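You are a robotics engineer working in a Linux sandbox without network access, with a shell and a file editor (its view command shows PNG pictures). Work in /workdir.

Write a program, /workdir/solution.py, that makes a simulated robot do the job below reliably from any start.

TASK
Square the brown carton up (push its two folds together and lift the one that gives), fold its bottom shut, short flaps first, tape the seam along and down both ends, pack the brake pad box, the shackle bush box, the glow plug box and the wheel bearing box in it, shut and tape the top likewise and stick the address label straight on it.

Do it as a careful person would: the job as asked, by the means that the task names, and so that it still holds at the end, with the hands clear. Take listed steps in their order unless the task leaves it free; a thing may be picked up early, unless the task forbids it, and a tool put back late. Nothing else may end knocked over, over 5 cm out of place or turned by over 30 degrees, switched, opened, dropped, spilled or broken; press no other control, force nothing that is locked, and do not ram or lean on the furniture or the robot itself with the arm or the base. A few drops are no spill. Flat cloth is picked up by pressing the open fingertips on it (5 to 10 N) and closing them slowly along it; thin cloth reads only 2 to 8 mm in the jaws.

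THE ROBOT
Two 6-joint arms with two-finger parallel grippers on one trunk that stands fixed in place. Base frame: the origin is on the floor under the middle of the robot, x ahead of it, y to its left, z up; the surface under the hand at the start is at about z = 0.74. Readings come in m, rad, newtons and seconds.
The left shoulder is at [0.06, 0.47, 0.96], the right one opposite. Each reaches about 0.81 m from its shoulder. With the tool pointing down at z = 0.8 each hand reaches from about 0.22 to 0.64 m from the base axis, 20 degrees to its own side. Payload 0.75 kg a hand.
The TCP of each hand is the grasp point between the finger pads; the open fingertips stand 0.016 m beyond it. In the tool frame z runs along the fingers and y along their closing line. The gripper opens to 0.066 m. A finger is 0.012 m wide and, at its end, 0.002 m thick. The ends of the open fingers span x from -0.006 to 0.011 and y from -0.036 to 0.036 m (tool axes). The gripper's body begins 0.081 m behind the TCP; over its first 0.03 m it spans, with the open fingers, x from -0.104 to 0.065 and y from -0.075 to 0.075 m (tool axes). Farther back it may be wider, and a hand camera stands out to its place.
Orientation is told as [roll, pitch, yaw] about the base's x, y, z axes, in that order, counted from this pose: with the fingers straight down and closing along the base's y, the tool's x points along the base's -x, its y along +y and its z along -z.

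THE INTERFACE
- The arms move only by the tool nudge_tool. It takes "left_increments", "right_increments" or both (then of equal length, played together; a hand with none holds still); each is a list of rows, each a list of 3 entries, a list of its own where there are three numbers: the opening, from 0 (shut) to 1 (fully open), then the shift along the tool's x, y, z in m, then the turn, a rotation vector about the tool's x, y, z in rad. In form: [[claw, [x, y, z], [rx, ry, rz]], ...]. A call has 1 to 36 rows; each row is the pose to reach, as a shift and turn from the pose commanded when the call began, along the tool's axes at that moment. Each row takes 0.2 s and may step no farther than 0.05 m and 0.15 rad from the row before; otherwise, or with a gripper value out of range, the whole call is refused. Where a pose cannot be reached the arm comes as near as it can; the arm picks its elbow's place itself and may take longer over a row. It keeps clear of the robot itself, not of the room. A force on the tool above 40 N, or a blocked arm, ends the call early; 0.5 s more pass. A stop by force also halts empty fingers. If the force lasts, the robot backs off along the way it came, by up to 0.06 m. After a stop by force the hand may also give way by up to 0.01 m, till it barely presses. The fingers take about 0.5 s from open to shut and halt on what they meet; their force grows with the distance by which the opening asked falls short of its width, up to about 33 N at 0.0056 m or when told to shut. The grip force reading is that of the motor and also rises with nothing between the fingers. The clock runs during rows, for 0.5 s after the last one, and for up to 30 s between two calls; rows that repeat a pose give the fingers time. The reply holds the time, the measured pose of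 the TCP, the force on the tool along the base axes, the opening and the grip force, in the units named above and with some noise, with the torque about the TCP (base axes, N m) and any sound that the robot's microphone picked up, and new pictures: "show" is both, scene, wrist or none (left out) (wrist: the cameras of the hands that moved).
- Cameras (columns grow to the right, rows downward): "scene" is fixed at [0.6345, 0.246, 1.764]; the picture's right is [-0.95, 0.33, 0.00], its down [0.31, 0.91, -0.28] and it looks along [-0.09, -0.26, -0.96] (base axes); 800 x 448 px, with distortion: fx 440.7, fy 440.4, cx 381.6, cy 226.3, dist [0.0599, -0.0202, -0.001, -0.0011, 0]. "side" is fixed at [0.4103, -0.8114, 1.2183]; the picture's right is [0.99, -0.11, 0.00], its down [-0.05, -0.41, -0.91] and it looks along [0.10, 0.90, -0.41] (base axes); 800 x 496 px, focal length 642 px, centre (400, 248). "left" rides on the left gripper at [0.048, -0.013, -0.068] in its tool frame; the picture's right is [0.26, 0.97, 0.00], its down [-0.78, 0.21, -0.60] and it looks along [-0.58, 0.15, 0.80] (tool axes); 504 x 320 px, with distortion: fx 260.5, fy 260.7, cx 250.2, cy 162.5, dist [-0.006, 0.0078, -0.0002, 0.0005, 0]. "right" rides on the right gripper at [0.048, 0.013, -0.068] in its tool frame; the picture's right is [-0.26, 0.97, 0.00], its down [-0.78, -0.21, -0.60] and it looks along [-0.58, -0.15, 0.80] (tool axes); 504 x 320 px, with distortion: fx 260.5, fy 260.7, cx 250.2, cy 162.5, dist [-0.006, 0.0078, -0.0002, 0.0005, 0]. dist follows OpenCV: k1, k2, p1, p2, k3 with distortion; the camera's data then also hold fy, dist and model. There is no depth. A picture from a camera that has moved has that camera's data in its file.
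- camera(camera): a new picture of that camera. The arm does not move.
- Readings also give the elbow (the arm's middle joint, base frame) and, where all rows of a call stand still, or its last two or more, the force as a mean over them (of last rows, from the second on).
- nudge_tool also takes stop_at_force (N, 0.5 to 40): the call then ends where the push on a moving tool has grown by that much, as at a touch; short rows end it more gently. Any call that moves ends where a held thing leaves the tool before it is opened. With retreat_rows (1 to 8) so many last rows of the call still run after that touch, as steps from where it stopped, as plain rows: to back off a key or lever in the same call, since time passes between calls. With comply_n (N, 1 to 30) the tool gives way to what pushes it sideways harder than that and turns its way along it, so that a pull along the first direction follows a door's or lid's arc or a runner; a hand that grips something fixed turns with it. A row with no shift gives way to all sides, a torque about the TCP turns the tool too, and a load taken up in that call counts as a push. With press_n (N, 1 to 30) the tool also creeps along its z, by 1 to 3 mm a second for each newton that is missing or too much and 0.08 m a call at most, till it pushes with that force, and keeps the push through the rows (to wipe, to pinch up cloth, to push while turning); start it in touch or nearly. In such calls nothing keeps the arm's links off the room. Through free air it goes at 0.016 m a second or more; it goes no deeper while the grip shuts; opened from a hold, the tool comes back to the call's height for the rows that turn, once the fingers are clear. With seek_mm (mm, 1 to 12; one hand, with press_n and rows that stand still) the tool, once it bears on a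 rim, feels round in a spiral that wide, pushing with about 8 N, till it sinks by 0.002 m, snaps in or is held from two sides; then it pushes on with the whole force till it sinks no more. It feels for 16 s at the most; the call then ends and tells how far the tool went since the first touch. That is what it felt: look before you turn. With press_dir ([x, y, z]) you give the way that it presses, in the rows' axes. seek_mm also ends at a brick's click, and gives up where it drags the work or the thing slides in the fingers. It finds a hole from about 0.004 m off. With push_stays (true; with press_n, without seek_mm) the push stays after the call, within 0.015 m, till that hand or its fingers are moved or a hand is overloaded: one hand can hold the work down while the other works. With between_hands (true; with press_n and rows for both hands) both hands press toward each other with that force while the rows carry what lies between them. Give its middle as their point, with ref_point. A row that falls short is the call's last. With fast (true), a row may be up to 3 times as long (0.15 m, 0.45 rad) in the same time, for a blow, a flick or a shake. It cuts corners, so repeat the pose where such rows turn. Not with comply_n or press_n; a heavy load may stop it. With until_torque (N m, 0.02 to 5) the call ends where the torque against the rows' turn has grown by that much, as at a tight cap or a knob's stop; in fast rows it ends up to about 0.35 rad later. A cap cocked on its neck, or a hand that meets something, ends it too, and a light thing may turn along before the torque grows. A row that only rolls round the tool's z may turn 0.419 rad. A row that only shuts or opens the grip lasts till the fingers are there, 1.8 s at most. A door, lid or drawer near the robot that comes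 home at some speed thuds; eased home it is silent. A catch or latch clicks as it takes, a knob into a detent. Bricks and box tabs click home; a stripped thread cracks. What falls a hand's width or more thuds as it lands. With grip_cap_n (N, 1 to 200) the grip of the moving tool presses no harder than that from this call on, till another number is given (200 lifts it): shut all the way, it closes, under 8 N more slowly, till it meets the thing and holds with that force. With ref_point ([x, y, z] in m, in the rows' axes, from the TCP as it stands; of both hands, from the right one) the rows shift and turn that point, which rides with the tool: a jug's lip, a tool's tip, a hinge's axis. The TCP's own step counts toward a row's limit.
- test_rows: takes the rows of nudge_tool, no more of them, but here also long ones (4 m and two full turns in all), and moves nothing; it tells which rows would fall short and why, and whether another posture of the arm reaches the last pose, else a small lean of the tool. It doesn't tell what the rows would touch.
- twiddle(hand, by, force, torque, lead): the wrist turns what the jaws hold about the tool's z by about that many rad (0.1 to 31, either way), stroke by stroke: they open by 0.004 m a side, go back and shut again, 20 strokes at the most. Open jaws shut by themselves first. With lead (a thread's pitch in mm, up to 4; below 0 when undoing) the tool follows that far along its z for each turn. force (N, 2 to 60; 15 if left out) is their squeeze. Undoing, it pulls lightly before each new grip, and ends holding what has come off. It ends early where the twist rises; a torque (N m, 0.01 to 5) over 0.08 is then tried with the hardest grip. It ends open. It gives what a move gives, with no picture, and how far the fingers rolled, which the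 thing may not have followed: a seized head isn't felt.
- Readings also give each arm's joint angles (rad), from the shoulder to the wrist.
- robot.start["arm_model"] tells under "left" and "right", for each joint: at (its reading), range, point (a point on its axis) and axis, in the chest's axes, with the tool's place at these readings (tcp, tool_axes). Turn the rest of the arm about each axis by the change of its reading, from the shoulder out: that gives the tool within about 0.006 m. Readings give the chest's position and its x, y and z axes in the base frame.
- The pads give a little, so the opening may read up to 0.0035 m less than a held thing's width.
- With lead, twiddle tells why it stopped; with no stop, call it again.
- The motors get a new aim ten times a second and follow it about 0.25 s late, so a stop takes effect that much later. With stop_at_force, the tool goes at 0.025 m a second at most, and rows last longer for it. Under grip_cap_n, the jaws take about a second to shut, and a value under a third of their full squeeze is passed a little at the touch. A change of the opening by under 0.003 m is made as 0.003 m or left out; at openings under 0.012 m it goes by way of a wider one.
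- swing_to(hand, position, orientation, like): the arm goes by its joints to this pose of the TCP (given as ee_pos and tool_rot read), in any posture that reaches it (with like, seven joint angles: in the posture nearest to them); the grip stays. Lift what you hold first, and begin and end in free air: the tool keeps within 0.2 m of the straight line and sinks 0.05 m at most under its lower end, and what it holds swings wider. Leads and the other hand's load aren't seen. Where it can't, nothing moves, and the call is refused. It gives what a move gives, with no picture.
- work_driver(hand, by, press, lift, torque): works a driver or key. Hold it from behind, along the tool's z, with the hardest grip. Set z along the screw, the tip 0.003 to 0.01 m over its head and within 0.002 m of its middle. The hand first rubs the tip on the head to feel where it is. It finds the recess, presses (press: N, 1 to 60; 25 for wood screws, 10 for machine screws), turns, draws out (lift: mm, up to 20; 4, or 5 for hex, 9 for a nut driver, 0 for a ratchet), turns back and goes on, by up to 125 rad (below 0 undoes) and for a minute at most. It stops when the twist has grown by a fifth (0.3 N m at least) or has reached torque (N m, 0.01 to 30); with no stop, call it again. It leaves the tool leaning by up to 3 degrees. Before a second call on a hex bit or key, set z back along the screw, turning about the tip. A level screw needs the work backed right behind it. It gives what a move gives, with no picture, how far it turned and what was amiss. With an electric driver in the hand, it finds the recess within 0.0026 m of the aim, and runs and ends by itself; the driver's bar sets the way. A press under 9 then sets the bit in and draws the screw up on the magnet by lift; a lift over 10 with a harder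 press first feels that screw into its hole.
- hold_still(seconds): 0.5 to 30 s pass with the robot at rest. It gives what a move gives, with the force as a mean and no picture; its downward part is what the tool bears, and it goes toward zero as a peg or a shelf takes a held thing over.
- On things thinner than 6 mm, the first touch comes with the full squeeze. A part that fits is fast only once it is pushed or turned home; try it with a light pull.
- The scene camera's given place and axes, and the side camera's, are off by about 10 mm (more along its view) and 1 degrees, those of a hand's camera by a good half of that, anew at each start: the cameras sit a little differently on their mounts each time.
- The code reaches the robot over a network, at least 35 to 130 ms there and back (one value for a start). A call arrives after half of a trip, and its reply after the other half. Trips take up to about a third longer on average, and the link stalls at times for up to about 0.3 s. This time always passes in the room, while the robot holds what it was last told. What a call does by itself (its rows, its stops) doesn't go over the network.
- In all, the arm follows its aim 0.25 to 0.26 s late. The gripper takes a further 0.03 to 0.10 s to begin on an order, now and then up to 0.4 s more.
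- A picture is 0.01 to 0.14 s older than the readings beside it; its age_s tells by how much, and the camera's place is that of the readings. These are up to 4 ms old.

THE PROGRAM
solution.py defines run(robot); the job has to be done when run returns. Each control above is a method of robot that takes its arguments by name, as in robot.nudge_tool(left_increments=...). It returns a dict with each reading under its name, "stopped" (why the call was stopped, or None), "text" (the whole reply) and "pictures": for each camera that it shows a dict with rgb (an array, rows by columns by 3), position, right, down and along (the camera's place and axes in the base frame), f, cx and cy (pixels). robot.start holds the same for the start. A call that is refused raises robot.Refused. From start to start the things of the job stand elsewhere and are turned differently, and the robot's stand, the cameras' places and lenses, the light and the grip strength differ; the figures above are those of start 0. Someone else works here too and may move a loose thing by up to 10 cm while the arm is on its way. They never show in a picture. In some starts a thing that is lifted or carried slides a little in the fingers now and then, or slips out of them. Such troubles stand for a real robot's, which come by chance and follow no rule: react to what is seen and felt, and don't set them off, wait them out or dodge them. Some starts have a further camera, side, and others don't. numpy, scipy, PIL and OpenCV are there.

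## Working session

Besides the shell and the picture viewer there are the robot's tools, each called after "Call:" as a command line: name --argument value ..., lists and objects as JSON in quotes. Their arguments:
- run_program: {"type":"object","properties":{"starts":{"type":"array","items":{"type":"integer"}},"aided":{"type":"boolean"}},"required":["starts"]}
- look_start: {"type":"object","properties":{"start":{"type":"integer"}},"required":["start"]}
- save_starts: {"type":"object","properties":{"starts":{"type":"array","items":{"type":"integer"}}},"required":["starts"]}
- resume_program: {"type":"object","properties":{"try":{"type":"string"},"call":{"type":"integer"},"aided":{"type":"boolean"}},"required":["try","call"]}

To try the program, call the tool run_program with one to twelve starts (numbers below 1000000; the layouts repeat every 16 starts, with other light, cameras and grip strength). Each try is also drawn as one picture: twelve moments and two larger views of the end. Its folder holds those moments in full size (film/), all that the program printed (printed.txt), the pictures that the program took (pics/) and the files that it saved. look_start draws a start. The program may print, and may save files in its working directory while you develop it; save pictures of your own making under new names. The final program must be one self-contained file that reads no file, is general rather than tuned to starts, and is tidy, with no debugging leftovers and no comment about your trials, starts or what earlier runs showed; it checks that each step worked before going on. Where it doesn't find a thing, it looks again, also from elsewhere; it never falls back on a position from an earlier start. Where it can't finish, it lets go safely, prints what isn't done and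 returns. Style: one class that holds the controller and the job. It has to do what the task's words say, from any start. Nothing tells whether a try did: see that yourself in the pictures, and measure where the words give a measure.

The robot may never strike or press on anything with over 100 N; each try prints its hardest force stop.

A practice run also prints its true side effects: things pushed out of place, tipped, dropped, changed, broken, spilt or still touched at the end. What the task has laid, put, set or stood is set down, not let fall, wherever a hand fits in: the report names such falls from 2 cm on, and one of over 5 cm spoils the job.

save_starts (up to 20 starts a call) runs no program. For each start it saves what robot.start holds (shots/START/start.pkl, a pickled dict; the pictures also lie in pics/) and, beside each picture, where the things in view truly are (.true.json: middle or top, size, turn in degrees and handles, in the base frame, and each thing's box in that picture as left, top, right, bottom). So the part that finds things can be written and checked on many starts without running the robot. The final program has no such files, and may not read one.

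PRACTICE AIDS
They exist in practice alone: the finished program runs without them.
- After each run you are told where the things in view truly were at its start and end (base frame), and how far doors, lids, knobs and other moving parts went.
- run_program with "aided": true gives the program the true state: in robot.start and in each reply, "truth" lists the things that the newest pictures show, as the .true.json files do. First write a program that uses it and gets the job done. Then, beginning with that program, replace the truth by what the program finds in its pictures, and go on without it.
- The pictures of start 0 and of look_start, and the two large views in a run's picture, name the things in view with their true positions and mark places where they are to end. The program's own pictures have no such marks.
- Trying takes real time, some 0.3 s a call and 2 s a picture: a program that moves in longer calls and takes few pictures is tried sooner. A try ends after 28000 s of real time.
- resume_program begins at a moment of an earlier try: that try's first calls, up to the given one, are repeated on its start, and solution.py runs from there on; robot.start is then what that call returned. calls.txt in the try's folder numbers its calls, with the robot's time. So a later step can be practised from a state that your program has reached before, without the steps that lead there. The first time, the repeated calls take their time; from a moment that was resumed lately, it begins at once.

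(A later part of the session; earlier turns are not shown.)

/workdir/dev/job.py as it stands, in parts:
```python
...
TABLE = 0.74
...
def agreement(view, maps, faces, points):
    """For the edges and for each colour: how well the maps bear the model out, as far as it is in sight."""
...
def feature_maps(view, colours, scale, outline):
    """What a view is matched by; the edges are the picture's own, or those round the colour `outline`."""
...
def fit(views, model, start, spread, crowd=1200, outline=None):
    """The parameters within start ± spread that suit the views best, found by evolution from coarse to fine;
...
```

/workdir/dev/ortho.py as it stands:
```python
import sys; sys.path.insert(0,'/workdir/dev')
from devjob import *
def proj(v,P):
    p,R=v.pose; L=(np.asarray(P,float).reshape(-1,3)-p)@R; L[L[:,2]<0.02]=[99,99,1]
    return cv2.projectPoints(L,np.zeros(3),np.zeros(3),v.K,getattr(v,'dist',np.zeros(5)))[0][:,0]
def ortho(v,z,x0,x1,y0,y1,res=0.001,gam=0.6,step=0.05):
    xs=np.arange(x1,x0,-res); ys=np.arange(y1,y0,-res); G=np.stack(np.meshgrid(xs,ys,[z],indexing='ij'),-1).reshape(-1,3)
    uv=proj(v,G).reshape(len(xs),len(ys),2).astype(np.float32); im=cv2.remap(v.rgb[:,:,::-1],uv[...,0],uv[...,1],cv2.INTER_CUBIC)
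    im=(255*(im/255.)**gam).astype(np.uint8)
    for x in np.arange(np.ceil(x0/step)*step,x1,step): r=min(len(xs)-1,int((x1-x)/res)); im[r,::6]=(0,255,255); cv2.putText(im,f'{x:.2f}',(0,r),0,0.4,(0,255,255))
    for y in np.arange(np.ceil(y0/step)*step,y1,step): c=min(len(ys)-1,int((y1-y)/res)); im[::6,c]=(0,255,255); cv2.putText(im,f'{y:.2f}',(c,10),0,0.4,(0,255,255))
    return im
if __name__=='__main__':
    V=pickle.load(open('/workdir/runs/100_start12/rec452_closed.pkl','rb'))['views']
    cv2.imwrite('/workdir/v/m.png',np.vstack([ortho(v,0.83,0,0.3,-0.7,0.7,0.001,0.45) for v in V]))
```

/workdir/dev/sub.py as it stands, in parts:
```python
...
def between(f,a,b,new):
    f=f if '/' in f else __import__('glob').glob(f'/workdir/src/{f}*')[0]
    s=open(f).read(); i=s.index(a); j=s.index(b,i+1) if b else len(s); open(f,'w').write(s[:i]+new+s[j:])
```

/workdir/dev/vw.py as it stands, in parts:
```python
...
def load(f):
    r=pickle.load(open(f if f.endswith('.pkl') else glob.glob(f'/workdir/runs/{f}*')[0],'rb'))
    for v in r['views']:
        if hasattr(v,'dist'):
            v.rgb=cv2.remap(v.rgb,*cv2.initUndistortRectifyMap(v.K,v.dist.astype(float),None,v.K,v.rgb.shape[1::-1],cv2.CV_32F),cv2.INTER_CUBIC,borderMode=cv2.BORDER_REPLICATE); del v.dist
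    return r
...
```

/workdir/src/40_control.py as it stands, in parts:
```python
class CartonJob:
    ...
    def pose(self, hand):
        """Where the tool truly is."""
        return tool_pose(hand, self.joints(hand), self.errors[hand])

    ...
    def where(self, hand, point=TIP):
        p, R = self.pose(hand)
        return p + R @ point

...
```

```bash
cd /workdir && cat dev/devjob.py dev/sol_all.py dev/build.sh dev/ev1.py dev/ev2.py dev/vw.py dev/grid.py dev/sum.py dev/lg.sh dev/sub.py dev/dry2.py; cat solution.py; ls runs | tail -30
```

```text
import sys,os,pickle,glob,traceback; sys.path.insert(0,'/workdir/dev')
from job import *
import job
NS=SimpleNamespace
np.set_printoptions(linewidth=200,suppress=True,precision=3)
def say(*a):
    with open('log.txt','a') as f: print(*a,file=f)
def carton_truth(T):
    """centre, axes (long, across, up the tube), shear and flap angles from the parts in view"""
    T={n.replace('brown carton ','').replace('brown carton','front wall'):t for n,t in T.items() if n.startswith('brown carton') and 'centre' in t}
    th=[t['now'] if n!='back wall' else 180-t['now'] for n,t in T.items() if n in('left wall','right wall','back wall')]; th=th[0] if th else 88.
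    e=np.array([np.cos(rad(th)),np.sin(rad(th)),0]); n=np.array([-e[1],e[0],0])
    W={'front':(-0.0765*e,-Y),'back':(0.0765*e,Y),'left':(-0.1115*X,n),'right':(0.1115*X,-n)}; A=[];B=[];fl={}
    for k,t in T.items():
        w=k.split(); c,o=W[w[0]]
        if w[1]!='wall':
            s=1 if w[1]=='top' else -1; a=rad(t['now']); c=c+s*Z*((0.0505 if w[0] in('front','back') else 0.047)+0.0375*np.cos(a))-o*0.0375*np.sin(a); fl[w[0],w[1]]=t['now']
        A.append(c); B.append(t['centre'])
    if len(A)<3: return None
    A=np.array(A); B=np.array(B); U,S,V=np.linalg.svd((B-B.mean(0)).T@(A-A.mean(0))); R=U@np.diag([1,1,-np.linalg.det(U@V)])@V
    c=B.mean(0)-R@A.mean(0)
    return NS(centre=c,R=R,shear=th,flaps={k:(R@W[k[0]][1],a) for k,a in fl.items()},res=np.abs(A@R.T+c-B).max(),n=len(A))
class Dev(CartonJob):
    def __init__(s,robot):
        s.calls=0; s.truth={}; s.known={t['name']:t for t in robot.start.get('truth',[])}; s.quiet=False; s.shots=0
        if 'pictures' not in robot.start or len(robot.start['pictures'])<3: robot.start=dict(robot.start,pictures={c:None for c in CAMERAS})
        super().__init__(robot)
    def call(s,name,**k):
        r=super().call(name,**k); s.calls+=1
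        if name=='camera' and 'truth' in r: s.truth.update({t['name']:t for t in r['truth']}); s.known.update(s.truth)
        if name!='camera': s.truth={}
        n=[l for l in r['text'].split('\n') if not l.startswith(('left_','right_','chest','clock','left joints','right joints','stops so'))]
        s.notes=n if name!='camera' else []
        if r.get('stopped') or 'out of reach' in r['text']: say('!!',s.calls,r.get('stopped'),*n)
        return r
    def play(s,commands,hold,**k):
        super().play(commands,hold,**k)
        if s.quiet: return
        o=f'{s.calls} t{s.reply["clock"]:.0f} {traceback.extract_stack()[[i for i,f in enumerate(traceback.extract_stack()) if f.name not in("play","move","go","grip","travel","begin","do")][-1]].name}'
        for h in commands:
            p,R=s.pose(h); o+=f' {h[0]}:{np.round(p,3).tolist()} e{np.round((p-s.aim[h].p)*1000).astype(int).tolist()} F{np.round(s.reply[h+"_ft_force"]).astype(int).tolist()} o{s.opening(h):.3f}'
        say(o.replace(', ',','),*[x[:90] for x in s.notes])
    def pic(s,*cams):
        V=s.look(*(cams or('side' if 'side' in s.cameras else 'scene',)))
        for v in V: cv2.imwrite(f'p{s.calls:03d}_{v.name}.jpg',v.rgb[:,:,::-1])
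        s.angles(); return V
    def angles(s):
        c=carton_truth(s.truth)
        if c: say('     carton',c.centre,'long',c.R[:,0].round(2),'up',c.R[:,2].round(2),'shear',c.shear,' '.join(f'{k[0][0]}{k[1][0]}={a:.0f}' for k,(o,a) in sorted(c.flaps.items(),key=lambda x:x[0][::-1])),'res %.3f'%c.res)
        return c
    def record(s,kind,views,**k):
        pickle.dump(dict(kind=kind,views=views,truth=dict(s.truth),known=dict(s.known),errors=s.errors,**k),open(f'rec{s.calls:03d}_{kind}.pkl','wb'))
    def calibrate(s):
        s.quiet=True; V=super().calibrate(); s.quiet=False; s.record('survey',V); say('calibrated',*[np.degrees(s.errors[h][:6]).round(1) for h in HANDS]); return V
    def save(s):
        pickle.dump({k:v for k,v in s.__dict__.items() if k not in('robot','reply')},open(f'state{s.calls}.pkl','wb')); say('SAVED',s.calls)
    def restore(s,run,n):
        s.__dict__.update(pickle.load(open(f'/workdir/runs/{run}/state{n}.pkl','rb')))
    def peek(s):
        s.record('peek',s.pic(*s.peekcams),where=traceback.extract_stack()[-2].name); s.show_boxes()
        if s.load['right']: s.gun_true()
        t=s.truth.get('address label')
        if t and s.showlabel: say('      label',t['centre'],t['yaw'],t['tilt'],t['foot_top_z'])
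    def see_held_gun(s):
        s.look('side','scene'); hp,G=s.gun_true()
        d=np.arctan2(G[2,0],G[0,0]); gx=np.array([np.cos(d),0,np.sin(d)]); G=np.column_stack([gx,-Y,np.cross(gx,-Y)]); hp[1]=0
        s.gun=NS(axes=G,roller=hp+G@[0.235,-0.033,0]); s.load['right']=NS(weight=4,point=s.gun.roller,middle=hp+G@[0.093,0.018,0])
    def see(s,kind):
        V=s.look(); c=s.angles(); s.record(kind,V)
        for v in V:
            if v.name in s.showcams: cv2.imwrite(f'p{s.calls:03d}_{v.name}.jpg',v.rgb[:,:,::-1])
        if kind=='flat':
            t=s.known['brown carton']; a=rad(t['yaw']+90); return NS(centre=at_height(t['centre'],TABLE)-0.075*rot_z(a)@Y,yaw=a)
        e=c.R[:,0]; a=np.arctan2(e[1],e[0])
        if kind=='tube':
            u=rot_z(wrap(a-np.pi/2))@Y; return NS(centre=at_height(c.centre-0.0765*np.cos(rad(c.shear))*u,TABLE),yaw=wrap(a-np.pi/2),shear=c.shear)
        return NS(centre=at_height(c.centre,TABLE),yaw=wrap(a),shear=c.shear)
    showlabel=False; showcams=('scene',); peekcams=()
    def gun_true(s):
        t=s.truth.get('red tape gun')
        if not t: return
        c=np.array(t['centre']); hp=np.array(t['handles'][0]); d=unit(c-hp); p,R=s.pose('right'); best=None
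        for a in np.arange(-60,60,0.25):
            gy=-unit(R[:,1]-d*(R[:,1]@d)); gz=spin(d*rad(a))@np.cross(d,gy); e=abs(np.degrees(np.arccos(gz[2]))-t['tilt'])+0.15*abs(a)
            if best is None or e<best[0]: best=(e,gz)
        gz=best[1]; gx=spin(-gz*np.arctan2(0.018,0.093))@d; gy=np.cross(gz,gx); ro=hp+0.235*gx-0.033*gy; g=R.T@gx
        say('     roller',ro,'gz',gz.round(2),'lean %.0f'%np.degrees(np.arctan2(np.hypot(*gx[:2])*np.sign(gx[0]),-gx[2])),'in tool',R.T@(ro-p),'d %.1f'%np.degrees(np.arctan2(g[2],g[0])),'gx.y %.3f'%g[1],'hp',R.T@(hp-p)); return R.T@(hp-p),R.T@np.column_stack([gx,gy,gz])
    def things(s):
        return {n:block(t['centre']+s.dx*X,rot_z(rad(t['yaw'])),t['size']) for n,t in s.known.items() if n in BOXES or n in('label feeder','address label','leaflet','red tape gun')}
    def show_boxes(s):
        if any(n in BOXES for n in s.truth): say('     ',*[f"{n[:5]} {t['centre']} {t['yaw']:.0f} t{t['tilt']}" for n,t in s.truth.items() if n in BOXES])
    def aim_camera(s,h,target,back,dist,camera):
        R=tool(back,camera); w=goal(target,R,1,by=np.array([0.048,-0.013*SIDE[h],-0.068])+dist*np.array([-0.58,0.15*SIDE[h],0.80]))
        s.begin({h:[w]}); s.grip(h,1,hold=1); s.pic(h)
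    def moved(s,name,place,packed):
        if packed: s.boxes.pop(name); s.packed=s.packed+(name,)
    packed=()
    def find_flat(s): return s.see('flat')
    def find_tube(s,place): return s.see('tube')
    def find_carton(s,state,place,yaw):
        s.carton=s.see(state); return s.carton
    def find_boxes(s):
        s.record('boxes',s.look()); s.show_boxes(); s.boxes={n:b for n,b in s.things().items() if n in BOXES and n not in s.packed}; return s.boxes
    def find_gun(s):
        s.record('gun',s.look('right','scene','side')); return s.see_gun()
    def find_held_gun(s):
        s.record('held',s.look('right','scene','side')); r=s.gun_true(); hp,G=r or (np.array([-0.014,0,-0.030]),rot_y(-rad(52)))
        d=np.arctan2(G[2,0],G[0,0]); gx=np.array([np.cos(d),0,np.sin(d)]); G=np.column_stack([gx,-Y,np.cross(gx,-Y)]); hp[1]=0
        s.gun=NS(axes=G,roller=hp+G@[0.235,-0.033,0]); s.load['right']=NS(weight=4,point=s.gun.roller,middle=hp+G@[0.093,0.018,0])
    def see_label(s):
        t=s.known['address label']; return NS(centre=np.array(t['centre'])+s.dx*X,yaw=rad(t['yaw']+90))
    def find_label(s):
        s.record('label',s.look()); return s.see_label()
    def survey(s):
        s.calibrate(); s.label=s.see_label(); s.gun_rest=s.see_gun(); s.edge=s.gun_rest.centre[0]-0.107
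        s.boxes={n:b for n,b in s.things().items() if n in BOXES}; s.choose_spot(); say('spot',s.spot)
    def all(s,first=0,last=99):
        if first==0: s.survey(); s.save()
        for i,(n,f) in list(enumerate(s.steps()))[first:last]:
            say('==',i,n); f(); s.save()
        s.see('upright')
    dx=0.002
    def see_gun(s):
        t=s.known['red tape gun']; return NS(centre=np.array(t['handles'][0]),yaw=rad(t['yaw']))
import sys; sys.path.insert(0,'/workdir/dev')
from devjob import *
def run(robot):
    j=Dev(robot); j.showcams=()
    try: j.all()
    except Exception as e: say('FAILED',repr(e),[f.name for f in traceback.extract_tb(e.__traceback__)][2:]); j.pic('scene')
#!/bin/bash
cat /workdir/src/[0-9]*.py > /workdir/dev/job.py
import sys,time; sys.path.insert(0,'/workdir/dev')
from vw import *
rng=np.random.default_rng(1); ims=[]
def flaps_of(c,yaw):
    out=[]
    for d in (-Y,X,Y,-X):
        o=rot_z(yaw)@d; f=[a for (w,k),(n,a) in c.flaps.items() if n@o>0.8 and (k=='top')==(c.R[2,2]>0)]; out.append(f[0] if f else np.nan)
    return np.array(out)
for f in sorted(glob.glob('/workdir/runs/*/rec*.pkl')):
    if not any(k in f for k in ('flat','tube','upturned','upright','inverted','closed')) or not any(a in f for a in sys.argv[1:]): continue
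    r=load(f); c=carton_truth(r.get('known',r['truth']) if 'flat' in f else r['truth'])
    if c is None: print('no truth',f); continue
    for cams in (CAMERAS,HANDS):
        V=[v for v in r['views'] if v.name in cams]; t=time.time(); e=c.R[:,0]; a=np.arctan2(e[1],e[0])
        if abs(c.R[2,2])<0.5:
            yaw=wrap(a-np.pi/2); T=np.r_[(c.centre+0.075*np.cos(rad(c.shear))*rot_z(yaw)@Y)[:2],yaw,rad(c.shear)]; m=lying_carton
            p,q=fit(V,m,[0.42,-0.1,0,rad(2)],[0.14,0.2,0.7,0],4000) if 'flat' in f else fit(V,m,[0.455,-0.145,0,rad(88)],[0.05,0.05,0.25,0.3])
            err=np.r_[(p-T)[:2]*1e3,np.degrees(p-T)[2:]]
        else:
            yaw=wrap(a); rim=0.9165 if c.R[2,2]<0 else RIM; m=lambda rows:standing_carton(rows,rim); F=flaps_of(c,yaw)
            p,q=fit(V,m,np.r_[c.centre[:2]+rng.uniform(-.02,.02,2),yaw+rng.uniform(-.1,.1),rad(90),rad([15,50,15,50])],np.r_[0.04,0.04,0.2,0.12,rad([80,65,80,65])])
            err=np.r_[(p[:2]-c.centre[:2])*1e3,np.degrees(p[2]-yaw),abs(np.degrees(p[3])-90)-abs(c.shear-90),np.degrees(p[4:])-F]
        print(f[14:-4].replace('_start','s').replace('/rec',' ')[:18] if len(V)>2 else ' '*18,' '.join(f'{x:.1f}' if i<4 else f'{x:.0f}' for i,x in enumerate(err)),'q%.2f'%q['edges'],'%.0fs'%(time.time()-t),end=' | ' if len(V)>2 else '\n',flush=True)
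        if len(V)>2: ims.append(draw(V,*m(p[None]),c.centre,0.23))
cv2.imwrite('/workdir/v/m.png',np.vstack(ims[:4]))
import sys,time; sys.path.insert(0,'/workdir/dev')
from vw import *
def E(p,T,per=np.pi): return '%3.0f %3.0f %4.1f'%(*(1e3*(p[:2]-T[:2])),np.degrees(wrap(p[2]-T[2],per)))
for n in map(int,sys.argv[1:] or range(32,48)):
    R=lambda k:[load(f) for f in sorted(glob.glob(f'/workdir/runs/12[34]_start{n}/rec*{k}*'))]
    r=R('over')[0]; K=r['known']; V=r['views']; t0=time.time()
    T=np.r_[K['red tape gun']['handles'][0][:2],rad(K['red tape gun']['yaw'])]
    p,q=fit(V,lying_gun,[0.38,-0.45,0],[0.15,0.2,0.5],3000); o=f'{n} {len(V)} gun {E(p,T)} q{q["red"]:.2f}'
    p,q=fit(V[1:2],lying_gun,p,[0.02,0.02,0.1],300); o+=f' R {E(p,T)}'
    T=np.r_[K['address label']['centre'][:2],rad(K['address label']['yaw']+90)]
    p,q=fit(V,lying_label,[0.4,0.24,0],[0.17,0.2,0.7],3000); o+=f' | lab {E(p,T)} q{q["edges"]:.2f}'
    p,q=fit(R('label')[0]['views'],lying_label,p,[0.02,0.02,0.1],300); o+=f' L {E(p,T)}'
    c=carton_truth(K); e=c.R[:,0]; yaw=wrap(np.arctan2(e[1],e[0])-np.pi/2); T=np.r_[(c.centre+0.075*np.cos(rad(c.shear))*rot_z(yaw)@Y)[:2],yaw]
    p,q=fit(R('flat')[0]['views'],lying_carton,[0.42,-0.1,0,rad(2)],[0.14,0.2,0.7,0],4000); o+=f' | flat {E(p,T)} q{q["edges"]:.2f}'
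    print(o,'%.0fs'%(time.time()-t0),flush=True); o='    '
    for c in R('close'):
        name=c['name']; size=np.array(BOXES[name]); m=lambda rows:lying_box(rows,size,BOX_COLOURS[name]); per=np.pi/(1+('wheel' in name))
        t=K[name]; T=np.r_[t['centre'][:2],rad(t['yaw'])]
        col=BOX_COLOURS[name]; p,q=fit(V,lambda rows:colour_patch(rows,size,col),[0.49,0.1],[0.29,0.35],2000); p,q=fit(V,m,[*p,0,TABLE],[0.04,0.04,1.7,0],1200,col+' white'); o+=f' | {name[:2]} {E(p,T,per)} q{q[BOX_COLOURS[name]]:.2f},{q["edges"]:.2f}'
        t=c['known'][name]; T=np.r_[t['centre'][:2],rad(t['yaw'])]
        p,q=fit(c['views'],m,p,[0.02,0.02,0.2,0],300,col+' white'); o+=f' C {E(p,T,per)} {q["edges"]:.2f}'
    print(o,flush=True)
import sys; sys.path.insert(0,'/workdir/dev')
from ortho import *
def load(f):
    r=pickle.load(open(f if f.endswith('.pkl') else glob.glob(f'/workdir/runs/{f}*')[0],'rb'))
    for v in r['views']:
        if hasattr(v,'dist'):
            v.rgb=cv2.remap(v.rgb,*cv2.initUndistortRectifyMap(v.K,v.dist.astype(float),None,v.K,v.rgb.shape[1::-1],cv2.CV_32F),cv2.INTER_CUBIC,borderMode=cv2.BORDER_REPLICATE); del v.dist
    return r
def draw(views,faces,points,c,r=0.2,size=380):
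    row=[]
    for v in views:
        A=around(v,c,r,size); im=cv2.warpAffine(v.rgb[:,:,::-1],A,(size,size),flags=cv2.INTER_CUBIC); im=(255*(im/255.)**0.75).astype(np.uint8)
        T=lambda P:((project(v,P)@A[:,:2].T+A[:,2]).clip(-2000,2000)*8).astype(np.int32)
        if faces is not None:
            o,a,b=np.moveaxis(faces[0],1,0); S=np.vstack([o,o,o+a,o+b]); D=np.vstack([a,b,b,a]); P=(S[:,None]+np.linspace(0,1,14)[:,None]*D[:,None]).reshape(1,-1,3)
            for q in T(P[~hidden(v.pose[0],P,faces)]): cv2.circle(im,tuple(map(int,q)),6,(0,255,0),-1,16,3)
        for k,P in points.items():
            for q in T(P[0]): cv2.circle(im,tuple(map(int,q)),4,(255,255,0),-1,16,3)
        row.append(im)
    return np.hstack(row+[row[0]*0]*(4-len(row)))
def around(v,c,r,size=380):
    uv=proj(v,c)[0]; d=(np.asarray(c)-v.pose[0])@v.pose[1][:,2]; k=size/(2*r*v.K[0,0]/d)
    return np.array([[k,0,size/2-k*uv[0]],[0,k,size/2-k*uv[1]]])
if __name__=='__main__':
    rows=[]
    for f in sys.argv[1:]:
        r=load(f); c=carton_truth(r['truth']); c=c.centre if c else SPOT
        row=[cv2.warpAffine(v.rgb[:,:,::-1],around(v,c,0.23),(380,380),flags=cv2.INTER_CUBIC) for v in r['views']]
        rows.append(np.hstack(row+[row[0]*0]*(4-len(row))))
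    cv2.imwrite('/workdir/v/m.png',np.vstack(rows))
import sys; sys.path.insert(0,'/workdir/dev')
from vw import *
ims=[]
for f in sys.argv[1:]:
    for g in sorted(glob.glob(f'/workdir/runs/{f}*')):
        ims+=[cv2.resize(v.rgb[:,:,::-1],(480,300),interpolation=cv2.INTER_AREA) for v in load(g)['views']]
ims+=[ims[0]*0]*(-len(ims)%3)
cv2.imwrite('/workdir/v/m.png',np.vstack([np.hstack(ims[i:i+3]) for i in range(0,len(ims),3)]))
import sys,glob,re
D=sorted(glob.glob('/workdir/runs/*')); last=D[-1].split('/')[-1][:3] if len(sys.argv)<2 else sys.argv[1]
for d in D:
    if d.split('/')[-1][:3]!=last: continue
    print('-----',d[-12:]); L=open(d+'/log.txt').read().split('\n'); prev=''
    for i,l in enumerate(L):
        if l.startswith('     carton'):
            if L[i-1].startswith(('==','FAILED')) or i>=len(L)-2: print(re.sub(r' +',' ',l)[:140])
        elif l.startswith(('==','FAILED','spot')): print(l[:260])
        elif l.startswith('!!') and 'held thing left' not in l: print(l[:150])
#!/bin/bash
# lg.sh try from to : compact log between call numbers
awk -v a=$2 -v b=$3 '/^[0-9]+ t/{n=$1} /^!! /{n=$2} n>=a && n<=b' /workdir/runs/$1/log.txt | grep -v "${V:-brake \[\|glow  \[\|shack \[\|wheel \[\|FAILED\|SAVED}" | sed 's/ o0.000//g; s/ t[0-9]* / /; s/ res [0-9.]*//; s/; the commanded pose.*//; s/\([^0-9]\)0\./\1./g' | tr -s ' ' | cut -c1-${W:-170}
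def sub(f,a,b):
    f=f if '/' in f or f=='solution.py' else __import__('glob').glob(f'/workdir/src/{f}*')[0]
    s=open(f).read(); assert s.count(a)==1,(a,s.count(a)); open(f,'w').write(s.replace(a,b))
def between(f,a,b,new):
    f=f if '/' in f else __import__('glob').glob(f'/workdir/src/{f}*')[0]
    s=open(f).read(); i=s.index(a); j=s.index(b,i+1) if b else len(s); open(f,'w').write(s[:i]+new+s[j:])
import sys,time; sys.path.insert(0,'/workdir/dev')
import devjob
from devjob import *
from lay import truth,flat
src=open('/workdir/dev/dry.py').read(); exec(src[src.index('class Fake'):src.index('f=Fake()')])
ROLL=[(0.53,-0.385),(0.51,-0.515),(0.48,-0.43),(0.50,-0.375),(0.50,-0.53),(0.495,-0.44),(0.445,-0.44),(0.54,-0.385),(0.51,-0.445),(0.485,-0.49),(0.505,-0.445),(0.445,-0.52),(0.496,-0.377),(0.51,-0.44),(0.515,-0.46),(0.46,-0.48)]
devjob.say=lambda *a:None
class Fk(Fake):
    def put(s,h,p,R,tag):
        q=nearest_posture(h,p,R,s.q[h]); s.p[h]=(p,R); j=s.j
        fn=[f.name for f in traceback.extract_stack() if f.filename.endswith('/job.py') and f.name not in('play','move','go','grip','do','call','swing','<lambda>','<genexpr>')]
        key='.'.join(fn[1:][-2:] if fn[-1] not in('travel','begin') else fn[-3:])+':'+h[0]
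        if q is None: s.bad[key+' REACH']=p.round(2); return
        if ease(q)<0.02 or (tag!='swing' and np.abs(q-s.q[h]).max()>0.6): s.bad[key+' LIMIT']=q.round(2)
        s.q[h]=q
        if hasattr(j,'spot'):
            P=p+hand_points(0.066*s.g[h])@R.T; B=dict(j.boxes); S=j.surroundings(); B.update(feeder=S[-2],plat=S[-1]); B.pop(j.cur,None)
            if 'gun' not in key and 'tape' not in key: B.update({f'gun{i}':S[-8+i] for i in range(6)})
            if 'label' in key: B.pop('feeder')
            for n,b in B.items():
                c=clearance(P,[b]); k=key+' '+(n[:3] if n[:3]=='gun' else n[:6])
                if c<0.006: s.bad[k]=min(s.bad.get(k,9),round(c*1000))
class D(Dev):
    cur=None
    def peek(s):pass
    def pushing_place(s,f):
        t=time.time(); r=super().pushing_place(f); s.log.append(f'[{(r.centre-f.centre)[:2]} yaw {np.degrees(f.yaw):.0f}>{np.degrees(r.yaw):.0f} {r.push:.0f}N {time.time()-t:.0f}s]'); return r
    def pose(s,h): return (s.aim[h].p,s.aim[h].R) if hasattr(s,'aim') else super().pose(h)
    def save(s):pass
    def look(s,*a):return []
    def see(s,k):pass
    def record(s,*a,**k):pass
    def calibrate(s): s.park()
    def gun_true(s): return None
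    def find_flat(s):
        LF,u=flat(s.known); return NS(centre=at_height(LF-0.185*u,TABLE),yaw=np.arctan2(-u[0],u[1]))
    def find_tube(s,place): return NS(centre=place,yaw=0.)
    def find_carton(s,state,place,yaw):
        s.carton=NS(centre=place,yaw=wrap(yaw)); return s.carton
    def find_boxes(s): return s.boxes
    def move_box(s,n):
        s.cur=n; t=time.time(); r=super().move_box(n); s.cur=None; return r
    def pick(s,g,h): s.h=g.hand; super().pick(g,h)
    def moved(s,n,place,packed):
        s.boxes[n]=place; super().moved(n,place,packed)
for L in map(int,sys.argv[1:] or range(16)):
    f=Fk(); f.bad={}; j=f.j=D(f); j.known=truth(L); j.log=[]; j.quiet=True
    j.known['red tape gun']=dict(handles=[[ROLL[L][0]-0.125,ROLL[L][1]-0.03,0.769]],yaw=2,centre=ZERO,size=ZERO)
    try: j.all()
    except RuntimeError as e: print('  FAIL',e,[f.name for f in traceback.extract_tb(e.__traceback__)][2:5])
    print(L,'spot',j.spot[:2],'t%.0f'%f.t,*j.log,{k:v for k,v in f.bad.items() if not('plat' in k and v>=0)},flush=True)
import sys; sys.path.insert(0,'/workdir/dev')
from devjob import *
def run(robot):
    j=Dev(robot); j.showcams=(); j.survey(); j.quiet=True
    j.record('flat',j.look())
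    j.begin({'left':[watching([0.45,0.14,0.76],Y,0,0.45)],'right':[watching(j.gun_rest.centre+0.09*X,-Y,0,0.3)]}); j.grip('left',1,hold=1)
    j.record('over',j.look())
    j.begin({'left':[watching(j.label.centre,Y,0,0.28)]}); j.grip('left',1,hold=1)
    j.record('label',j.look('left')); j.park('right')
    for name,box in j.boxes.items():
        for g in j.grasps('left',box,j.surroundings(name),45,0.024):
            top=within_reach('left',shifted(g.way[0],(0.92-g.way[0].p[2])*Z))
            j.begin({'left':[top]+g.way}); j.go('left',g.way[0],hold=1); j.record('close',j.look('left'),name=name); j.go('left',top); break
113_start1
114_start1
115_start0
115_start11
115_start4
116_start11
116_start9
117_start11
118_start11
118_start9
119_start9
120_start9
121_start11
122_start9
123_start32
123_start33
123_start34
123_start35
123_start36
123_start37
123_start38
123_start39
124_start40
124_start41
124_start42
124_start43
124_start44
124_start45
124_start46
124_start47
```

```bash
cd /workdir && bash dev/build.sh && ls runs/118_start9 runs/122_start9 | head -120 | tr '\n' ' '; ls runs/*/rec*.pkl | sed 's/.*_//' | sort | uniq -c; timeout 500 python3 dev/ev1.py 118_start9
```

```text
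runs/118_start9: calls.txt film film.png log.txt p054_side.jpg p056_side.jpg p058_side.jpg p060_side.jpg p062_side.jpg p064_side.jpg p067_side.jpg p069_side.jpg p080_side.jpg p093_side.jpg p106_side.jpg p116_side.jpg p141_side.jpg p167_side.jpg p169_side.jpg p171_side.jpg p173_side.jpg p175_side.jpg p183_side.jpg p185_side.jpg p187_side.jpg p189_side.jpg p191_side.jpg p193_side.jpg p195_side.jpg p216_side.jpg p219_side.jpg p225_side.jpg p237_side.jpg p261_side.jpg p266_side.jpg p278_side.jpg p283_side.jpg p294_side.jpg p300_side.jpg p312_side.jpg p317_side.jpg p329_side.jpg p334_side.jpg p346_side.jpg p351_side.jpg p362_side.jpg p366_scene.jpg pics printed.txt rec038_survey.pkl rec042_flat.pkl rec054_peek.pkl rec056_peek.pkl rec058_peek.pkl rec060_peek.pkl rec062_peek.pkl rec064_peek.pkl rec067_peek.pkl rec069_peek.pkl rec076_tube.pkl rec080_peek.pkl rec088_upturned.pkl rec093_peek.pkl rec100_upturned.pkl rec106_peek.pkl rec116_peek.pkl rec123_upturned.pkl rec136_upturned.pkl rec141_peek.pkl rec148_upturned.pkl rec153_gun.pkl rec163_held.pkl rec167_peek.pkl rec169_peek.pkl rec171_peek.pkl rec173_peek.pkl rec175_peek.pkl rec183_peek.pkl rec185_peek.pkl rec187_peek.pkl rec189_peek.pkl rec191_peek.pkl rec193_peek.pkl rec195_peek.pkl rec209_upturned.pkl rec216_peek.pkl rec219_peek.pkl rec225_peek.pkl rec232_upright.pkl rec237_peek.pkl rec244_upright.pkl rec253_upright.pkl rec257_boxes.pkl rec261_peek.pkl rec266_peek.pkl rec274_boxes.pkl rec278_peek.pkl rec283_peek.pkl rec290_boxes.pkl rec294_peek.pkl rec300_peek.pkl rec308_boxes.pkl rec312_peek.pkl rec317_peek.pkl rec324_boxes.pkl rec329_peek.pkl rec334_peek.pkl rec342_boxes.pkl rec346_peek.pkl rec351_peek.pkl rec358_boxes.pkl rec362_peek.pkl solution.py state132.pkl state205.pkl state253.pkl state38.pkl state84.pkl        7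 boxes.pkl
     63 close.pkl
      4 closed.pkl
     33 flat.pkl
      2 gun.pkl
      2 hand.pkl
      3 held.pkl
      4 inverted.pkl
     16 label.pkl
     16 over.pkl
    130 peek.pkl
     28 survey.pkl
      6 tube.pkl
     12 upright.pkl
     19 upturned.pkl
118s9 042_flat 3.4 -2.4 0.2 0.0 q0.91 1s |                    3.5 -1.9 0.2 0.0 q0.89 0s
118s9 076_tube 4.2 15.8 0.4 -6.0 q0.78 1s |                    4.4 17.3 0.4 -6.6 q0.71 0s
118s9 088_upturned 2.0 -1.7 0.4 -0.1 1 0 -0 -1 q0.82 1s |                    2.8 0.3 0.6 -0.3 2 1 -0 -1 q0.76 0s
118s9 100_upturned 2.0 -3.1 0.5 0.5 -0 1 -2 -1 q0.85 1s |                    2.1 0.7 0.7 -0.4 1 -50 -2 0 q0.83 0s
118s9 123_upturned 0.9 -2.0 0.6 0.0 0 -2 0 -2 q0.85 1s |                    2.3 -1.1 0.5 -0.2 -2 -3 2 -1 q0.84 0s
118s9 136_upturned 1.6 -1.7 -0.2 -0.6 -2 -2 0 2 q0.82 1s |                    1.9 1.4 -1.9 -1.3 -1 -91 2 -87 q0.73 0s
118s9 148_upturned 1.3 -2.1 0.1 -0.0 -57 -7 1 -5 q0.82 1s |                    1.2 -0.0 -0.2 -0.5 10 -7 -95 -4 q0.76 0s
118s9 209_upturned 1.7 -2.9 -0.0 -0.8 1 -7 -1 -7 q0.79 1s |                    1.6 -2.5 -0.3 0.4 -141 -7 -140 -91 q0.71 0s
118s9 232_upright 2.1 -2.8 0.3 -0.1 -2 1 -1 1 q0.83 1s |                    2.6 5.2 -1.6 1.3 -7 1 6 1 q0.75 0s
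118s9 244_upright 2.6 -2.0 -0.0 0.1 -2 0 -2 1 q0.86 1s |                    2.7 -1.4 -0.0 -0.8 -3 0 -1 1 q0.82 0s
118s9 253_upright 2.9 -1.5 -0.6 0.6 -2 -2 nan 0 q0.87 1s |                    3.5 -1.6 -0.6 0.8 21 2 nan -1 q0.76 0s
```

```bash
cd /workdir && ls runs/*/rec*tube* && timeout 500 python3 dev/ev1.py 118_start9/rec076 && grep -n -B1 -A1 "carton" runs/118_start9/log.txt | sed -n 20,40p | cut -c1-220
```

```text
runs/083_start12/rec073_tube.pkl
runs/084_start12/rec073_tube.pkl
runs/112_start0/rec069_tube.pkl
runs/116_start9/rec073_tube.pkl
runs/118_start9/rec076_tube.pkl
runs/121_start11/rec096_tube.pkl
118s9 076_tube 4.2 15.8 0.4 -6.0 q0.78 1s |                    4.4 17.3 0.4 -6.6 q0.71 0s
29-      brake [0.341, 0.061, 0.759] 0 t0 shack [0.467, 0.051, 0.76] 166 t0 glow  [0.479, 0.233, 0.752] 91 t0 wheel [0.565, 0.058, 0.751] -85 t0
30-63 t103 open_flat l:[0.464,-0.104,0.916] e[5,5,-3] F[-9,15,0] o0.000 r:[0.458,-0.293,0.9] e[3,-5,0] F[-4,-7,0] o0.000
31:     carton [ 0.466 -0.204  0.902] long [-0.1  -0.66 -0.75] up [ 0.99 -0.1  -0.04] shear 135.0 bb=-0 fb=0 lb=-0 rb=-0 lt=-0 rt=-0 res 0.002
32-      brake [0.341, 0.061, 0.759] 0 t0 shack [0.467, 0.051, 0.76] 166 t0 glow  [0.479, 0.233, 0.752] 91 t0 wheel [0.565, 0.058, 0.751] -85 t0
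33-66 t116 open_flat l:[0.474,-0.02,0.758] e[14,12,3] F[-12,19,10] o0.000 r:[0.46,-0.261,0.898] e[5,-13,-2] F[-6,-11,0] o0.000
34:     carton [ 0.467 -0.18   0.815] long [-0.12 -0.99 -0.04] up [ 0.99 -0.12  0.  ] shear 118.8 bb=0 lb=-0 rb=-0 bt=0 lt=-0 rt=-0 res 0.001
35-      brake [0.341, 0.061, 0.759] 0 t0 shack [0.467, 0.051, 0.76] 166 t0 glow  [0.479, 0.233, 0.752] 91 t0 wheel [0.565, 0.058, 0.751] -85 t0
36-68 t118 open_flat l:[0.474,-0.022,0.758] e[15,11,3] F[-7,13,8] o0.000 r:[0.454,-0.293,0.909] e[-1,10,9] F[3,5,8] o0.000
37:     carton [ 0.463 -0.194  0.817] long [-0.13 -0.99  0.  ] up [ 0.99 -0.13 -0.  ] shear 102.7 bb=0 lb=-0 rb=-0 bt=0 lt=-0 rt=-0 res 0.001
38-      brake [0.341, 0.061, 0.759] 0 t0 shack [0.467, 0.051, 0.76] 166 t0 glow  [0.479, 0.233, 0.752] 91 t0 wheel [0.565, 0.058, 0.751] -85 t0
--
40-72 t129 park l:[0.364,0.175,1.079] e[-1,0,-1] F[5,-6,3] o0.066 r:[0.365,-0.445,1.08] e[0,0,0] F[5,1,2] o0.066
41:     carton [ 0.461 -0.208  0.819] long [-0.13 -0.99  0.  ] up [ 0.99 -0.13 -0.  ] shear 91.4 bb=0 lb=-0 rb=-0 bt=0 rt=-0 res 0.001
42-77 t135 stand_up r:[0.3,-0.185,0.963] e[0,0,2] F[0,2,2] o0.066
--
44-79 t139 stand_up r:[0.355,-0.19,0.899] e[0,2,6] F[0,-1,1] o0.004
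45:     carton [ 0.462 -0.207  0.819] long [-0.13 -0.99 -0.  ] up [ 0.99 -0.13 -0.  ] shear 92.1 bb=-1 fb=0 lb=-0 rb=-0 bt=0 lt=-0 rt=-0 res 0.001
46-      brake [0.341, 0.061, 0.759] 0 t0 shack [0.467, 0.051, 0.76] 166 t0 glow  [0.479, 0.233, 0.752] 91 t0 wheel [0.565, 0.058, 0.751] -85 t0
--
52-== 1 fold the bottom's short flaps
53:     carton [ 0.38  -0.137  0.866] long [-0. -1. -0.] up [-0.  0. -1.] shear 89.7 bb=-1 fb=0 lb=-0 rb=-0 res 0.001
```

View /workdir/v/m.png

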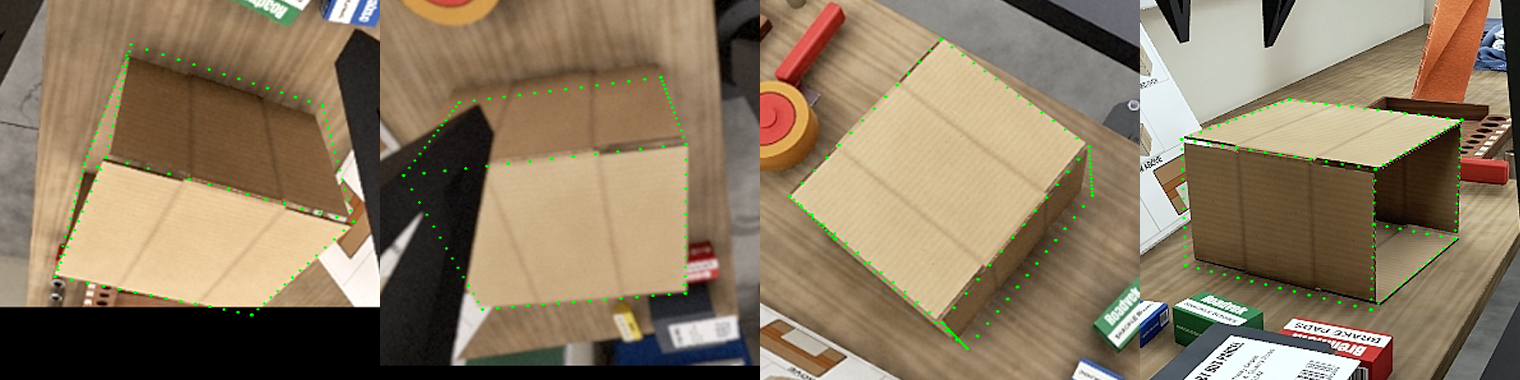

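```bash
cd /workdir && python3 dev/vw.py 118_start9/rec209 118_start9/rec163 118_start9/rec232 && ls runs/*/rec*held* runs/*/rec*hand* runs/*/rec*closed*
```

```text
runs/097_start12/rec452_closed.pkl
runs/098_start12/rec452_closed.pkl
runs/099_start12/rec452_closed.pkl
runs/100_start12/rec452_closed.pkl
runs/110_start12/rec060_hand.pkl
runs/111_start12/rec051_hand.pkl
runs/118_start9/rec163_held.pkl
runs/122_start9/rec163_held.pkl
runs/122_start9/rec169_held.pkl
```

View /workdir/v/m.png

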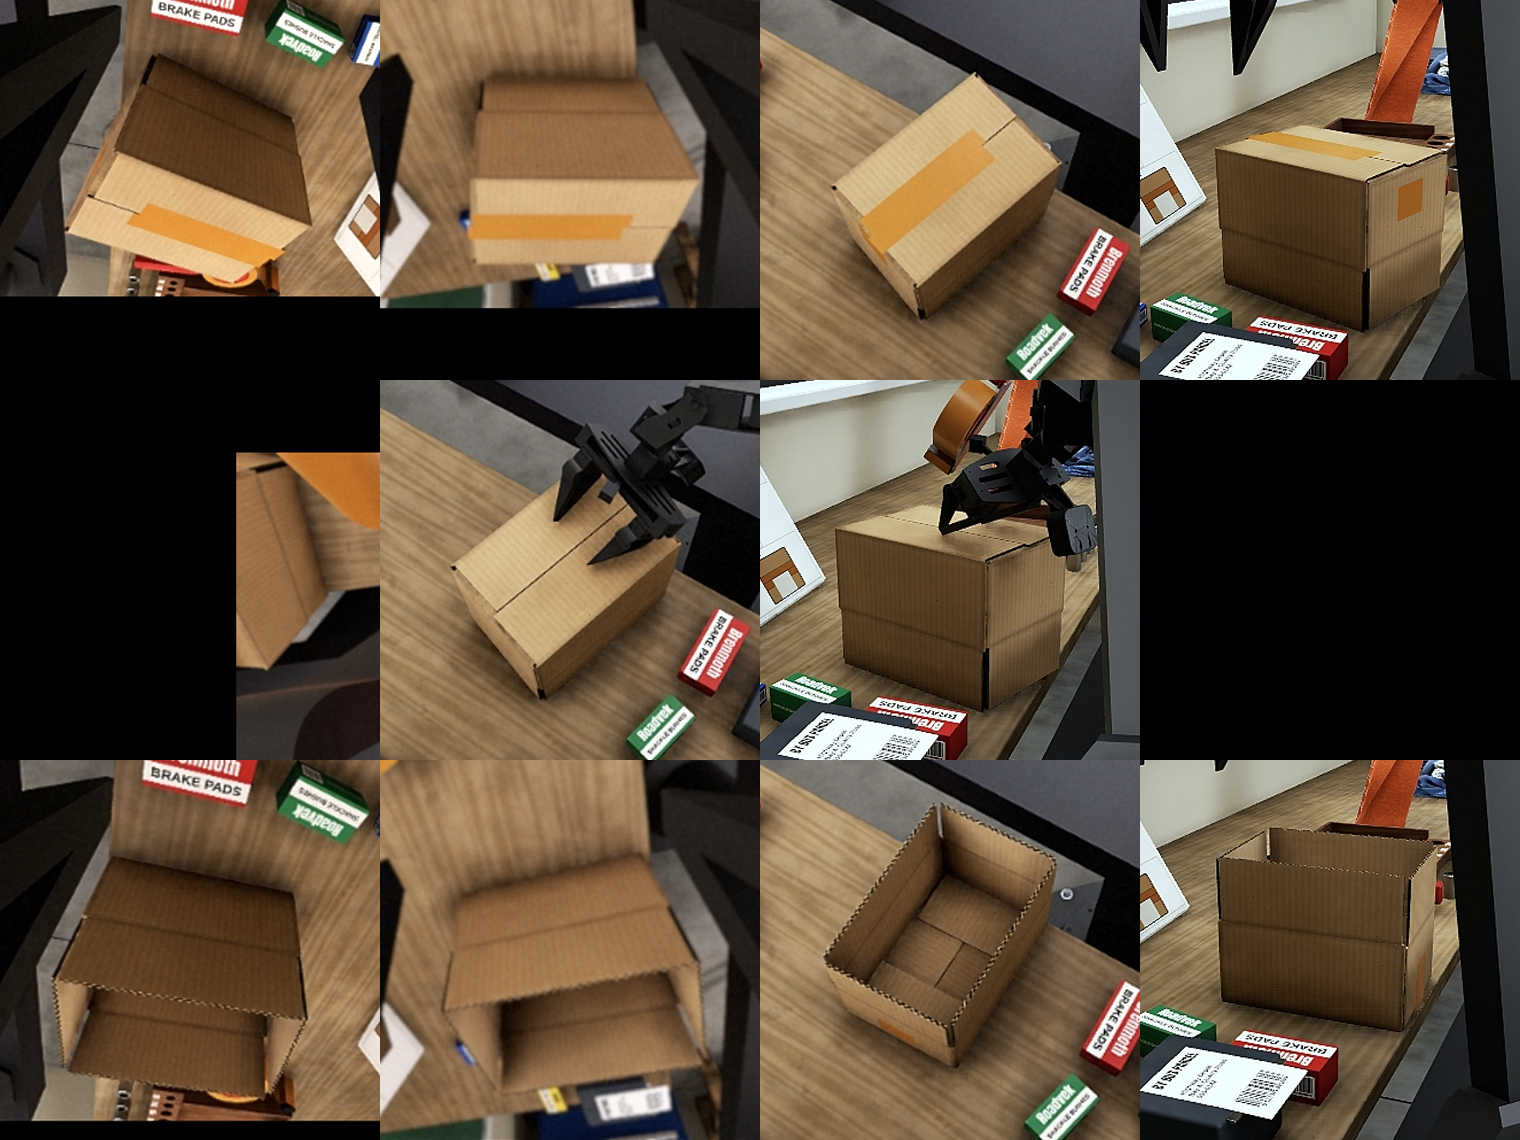

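```bash
cd /workdir && cat > /tmp/e.py <<'EOF'
import sys; sys.path.insert(0,'/workdir/dev')
from sub import *
between('30','def fit(views','def heading','''def fit(views, model, start, spread, crowd=1200, outline=None):
    """The parameters within start ± spread that suit the views best, found by evolution from coarse to fine.
    Their quality, from 0 to 1, is how well the two best views bear out the edges, or else the first colour."""
    def soften(sharp, blur, scale):
        soft = {name: cv2.GaussianBlur(picture, (0, 0), blur * scale) for name, picture in sharp.items()}
        soft["edges"] -= cv2.blur(sharp["edges"], (int(3 * blur * scale + 6) * 2 + 1,) * 2)
        return {**soft, "edges": soft["edges"] * (2 + 400 * blur)}

    def score(rows):
        shape = model(rows)
        return sum(sum(agreement(view, soft, *shape).values()) for view, soft in zip(views, blurred))

    start, spread, random = np.array(start, float), np.array(spread, float), np.random.default_rng(0)
    faces, points = model(start[None])
    lead = "edges" if faces is not None else next(iter(points))
    middle = (faces[:, :, 0] if faces is not None else points[lead]).mean((0, 1))
    scales = [view.K[0, 0] / np.linalg.norm(middle - view.pose[0]) for view in views]
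    maps = [feature_maps(view, points, scale, outline) for view, scale in zip(views, scales)]
    rows = np.vstack([start, start + spread * random.uniform(-1, 1, (crowd, len(start)))])
    for blur in (0.008, 0.003, 0.001):
        blurred = [soften(sharp, blur, scale) for sharp, scale in zip(maps, scales)]
        for _ in range(7):
            best = rows[np.argsort(-np.concatenate([score(part) for part in np.array_split(rows, 1 + len(rows) // 300)]))[:12]]
            parents, mates = best[random.integers(12, size=(2, 120))]
            rows = np.where(random.random(parents.shape) < 0.25, mates, parents)
            size = spread * np.exp(random.uniform(-5, -0.7, (120, 1))) * (random.random(rows.shape) < 2.5 / len(start))
            rows = np.vstack([best, np.clip(rows + size * random.normal(size=rows.shape), start - spread, start + spread)])
    shares = [agreement(view, {**sharp, "edges": cv2.dilate(sharp["edges"], None)}, *model(best[:1]))[lead][0]
              for view, sharp in zip(views, maps)]
    return SimpleNamespace(row=best[0], quality=np.sort(shares)[-2:].mean(), model=model, outline=outline)


''')
EOF
python3 /tmp/e.py; bash dev/build.sh; cat > dev/ev3.py <<'EOF'
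import sys,time; sys.path.insert(0,'/workdir/dev')
from vw import *
def table_edge(rows):
    corner=np.c_[rows[:,0],np.full(len(rows),-0.3),np.full(len(rows),TABLE)]
    return np.stack(np.broadcast_arrays(corner,0.6*Y,0.002*X),1)[:,None],{}
for n in map(int,sys.argv[1:] or range(32,48)):
    R=lambda k:[load(f) for f in sorted(glob.glob(f'/workdir/runs/12[34]_start{n}/rec*{k}*'))]
    r=R('over')[0]; K=r['known']; S=R('survey')[0]['views']; t0=time.time()
    o=f'{n} edge {K["red tape gun"]["handles"][0][0]-0.107:.3f}'
    for V in (r['views'],R('flat')[0]['views'],S[-2:]+r['views'],S):
        f=fit(V,table_edge,[0.26],[0.07],100); o+=f' | {f.row[0]:.3f} q{f.quality:.2f}'
    print(o,'%.0fs'%(time.time()-t0),flush=True)
EOF
python3 dev/ev3.py
```

```text
32 edge 0.309 | 0.299 q0.46 | 0.302 q0.63 | 0.303 q0.70 | 0.301 q0.70 3s
33 edge 0.259 | 0.259 q0.30 | 0.260 q0.35 | 0.260 q0.34 | 0.260 q0.49 2s
34 edge 0.259 | 0.256 q0.46 | 0.259 q0.49 | 0.258 q0.50 | 0.258 q0.64 3s
35 edge 0.259 | 0.255 q0.46 | 0.253 q0.47 | 0.255 q0.46 | 0.253 q0.55 2s
36 edge 0.259 | 0.257 q0.54 | 0.254 q0.65 | 0.255 q0.55 | 0.255 q0.61 3s
37 edge 0.259 | 0.256 q0.47 | 0.256 q0.47 | 0.256 q0.47 | 0.254 q0.65 3s
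38 edge 0.209 | 0.209 q0.43 | 0.205 q0.53 | 0.209 q0.43 | 0.207 q0.59 3s
39 edge 0.309 | 0.302 q0.48 | 0.302 q0.50 | 0.302 q0.51 | 0.302 q0.62 3s
40 edge 0.259 | 0.258 q0.39 | 0.255 q0.42 | 0.258 q0.42 | 0.256 q0.46 3s
41 edge 0.259 | 0.258 q0.61 | 0.259 q0.60 | 0.258 q0.61 | 0.257 q0.63 2s
42 edge 0.259 | 0.255 q0.60 | 0.255 q0.62 | 0.255 q0.63 | 0.255 q0.64 3s
43 edge 0.209 | 0.209 q0.43 | 0.207 q0.60 | 0.207 q0.61 | 0.206 q0.73 2s
44 edge 0.259 | 0.259 q0.48 | 0.330 q0.69 | 0.330 q0.72 | 0.258 q0.59 2s
45 edge 0.259 | 0.258 q0.44 | 0.256 q0.45 | 0.258 q0.49 | 0.257 q0.60 2s
46 edge 0.259 | 0.253 q0.56 | 0.252 q0.48 | 0.253 q0.56 | 0.253 q0.79 2s
47 edge 0.209 | 0.279 q0.49 | 0.280 q0.64 | 0.280 q0.64 | 0.209 q0.76 3s
```

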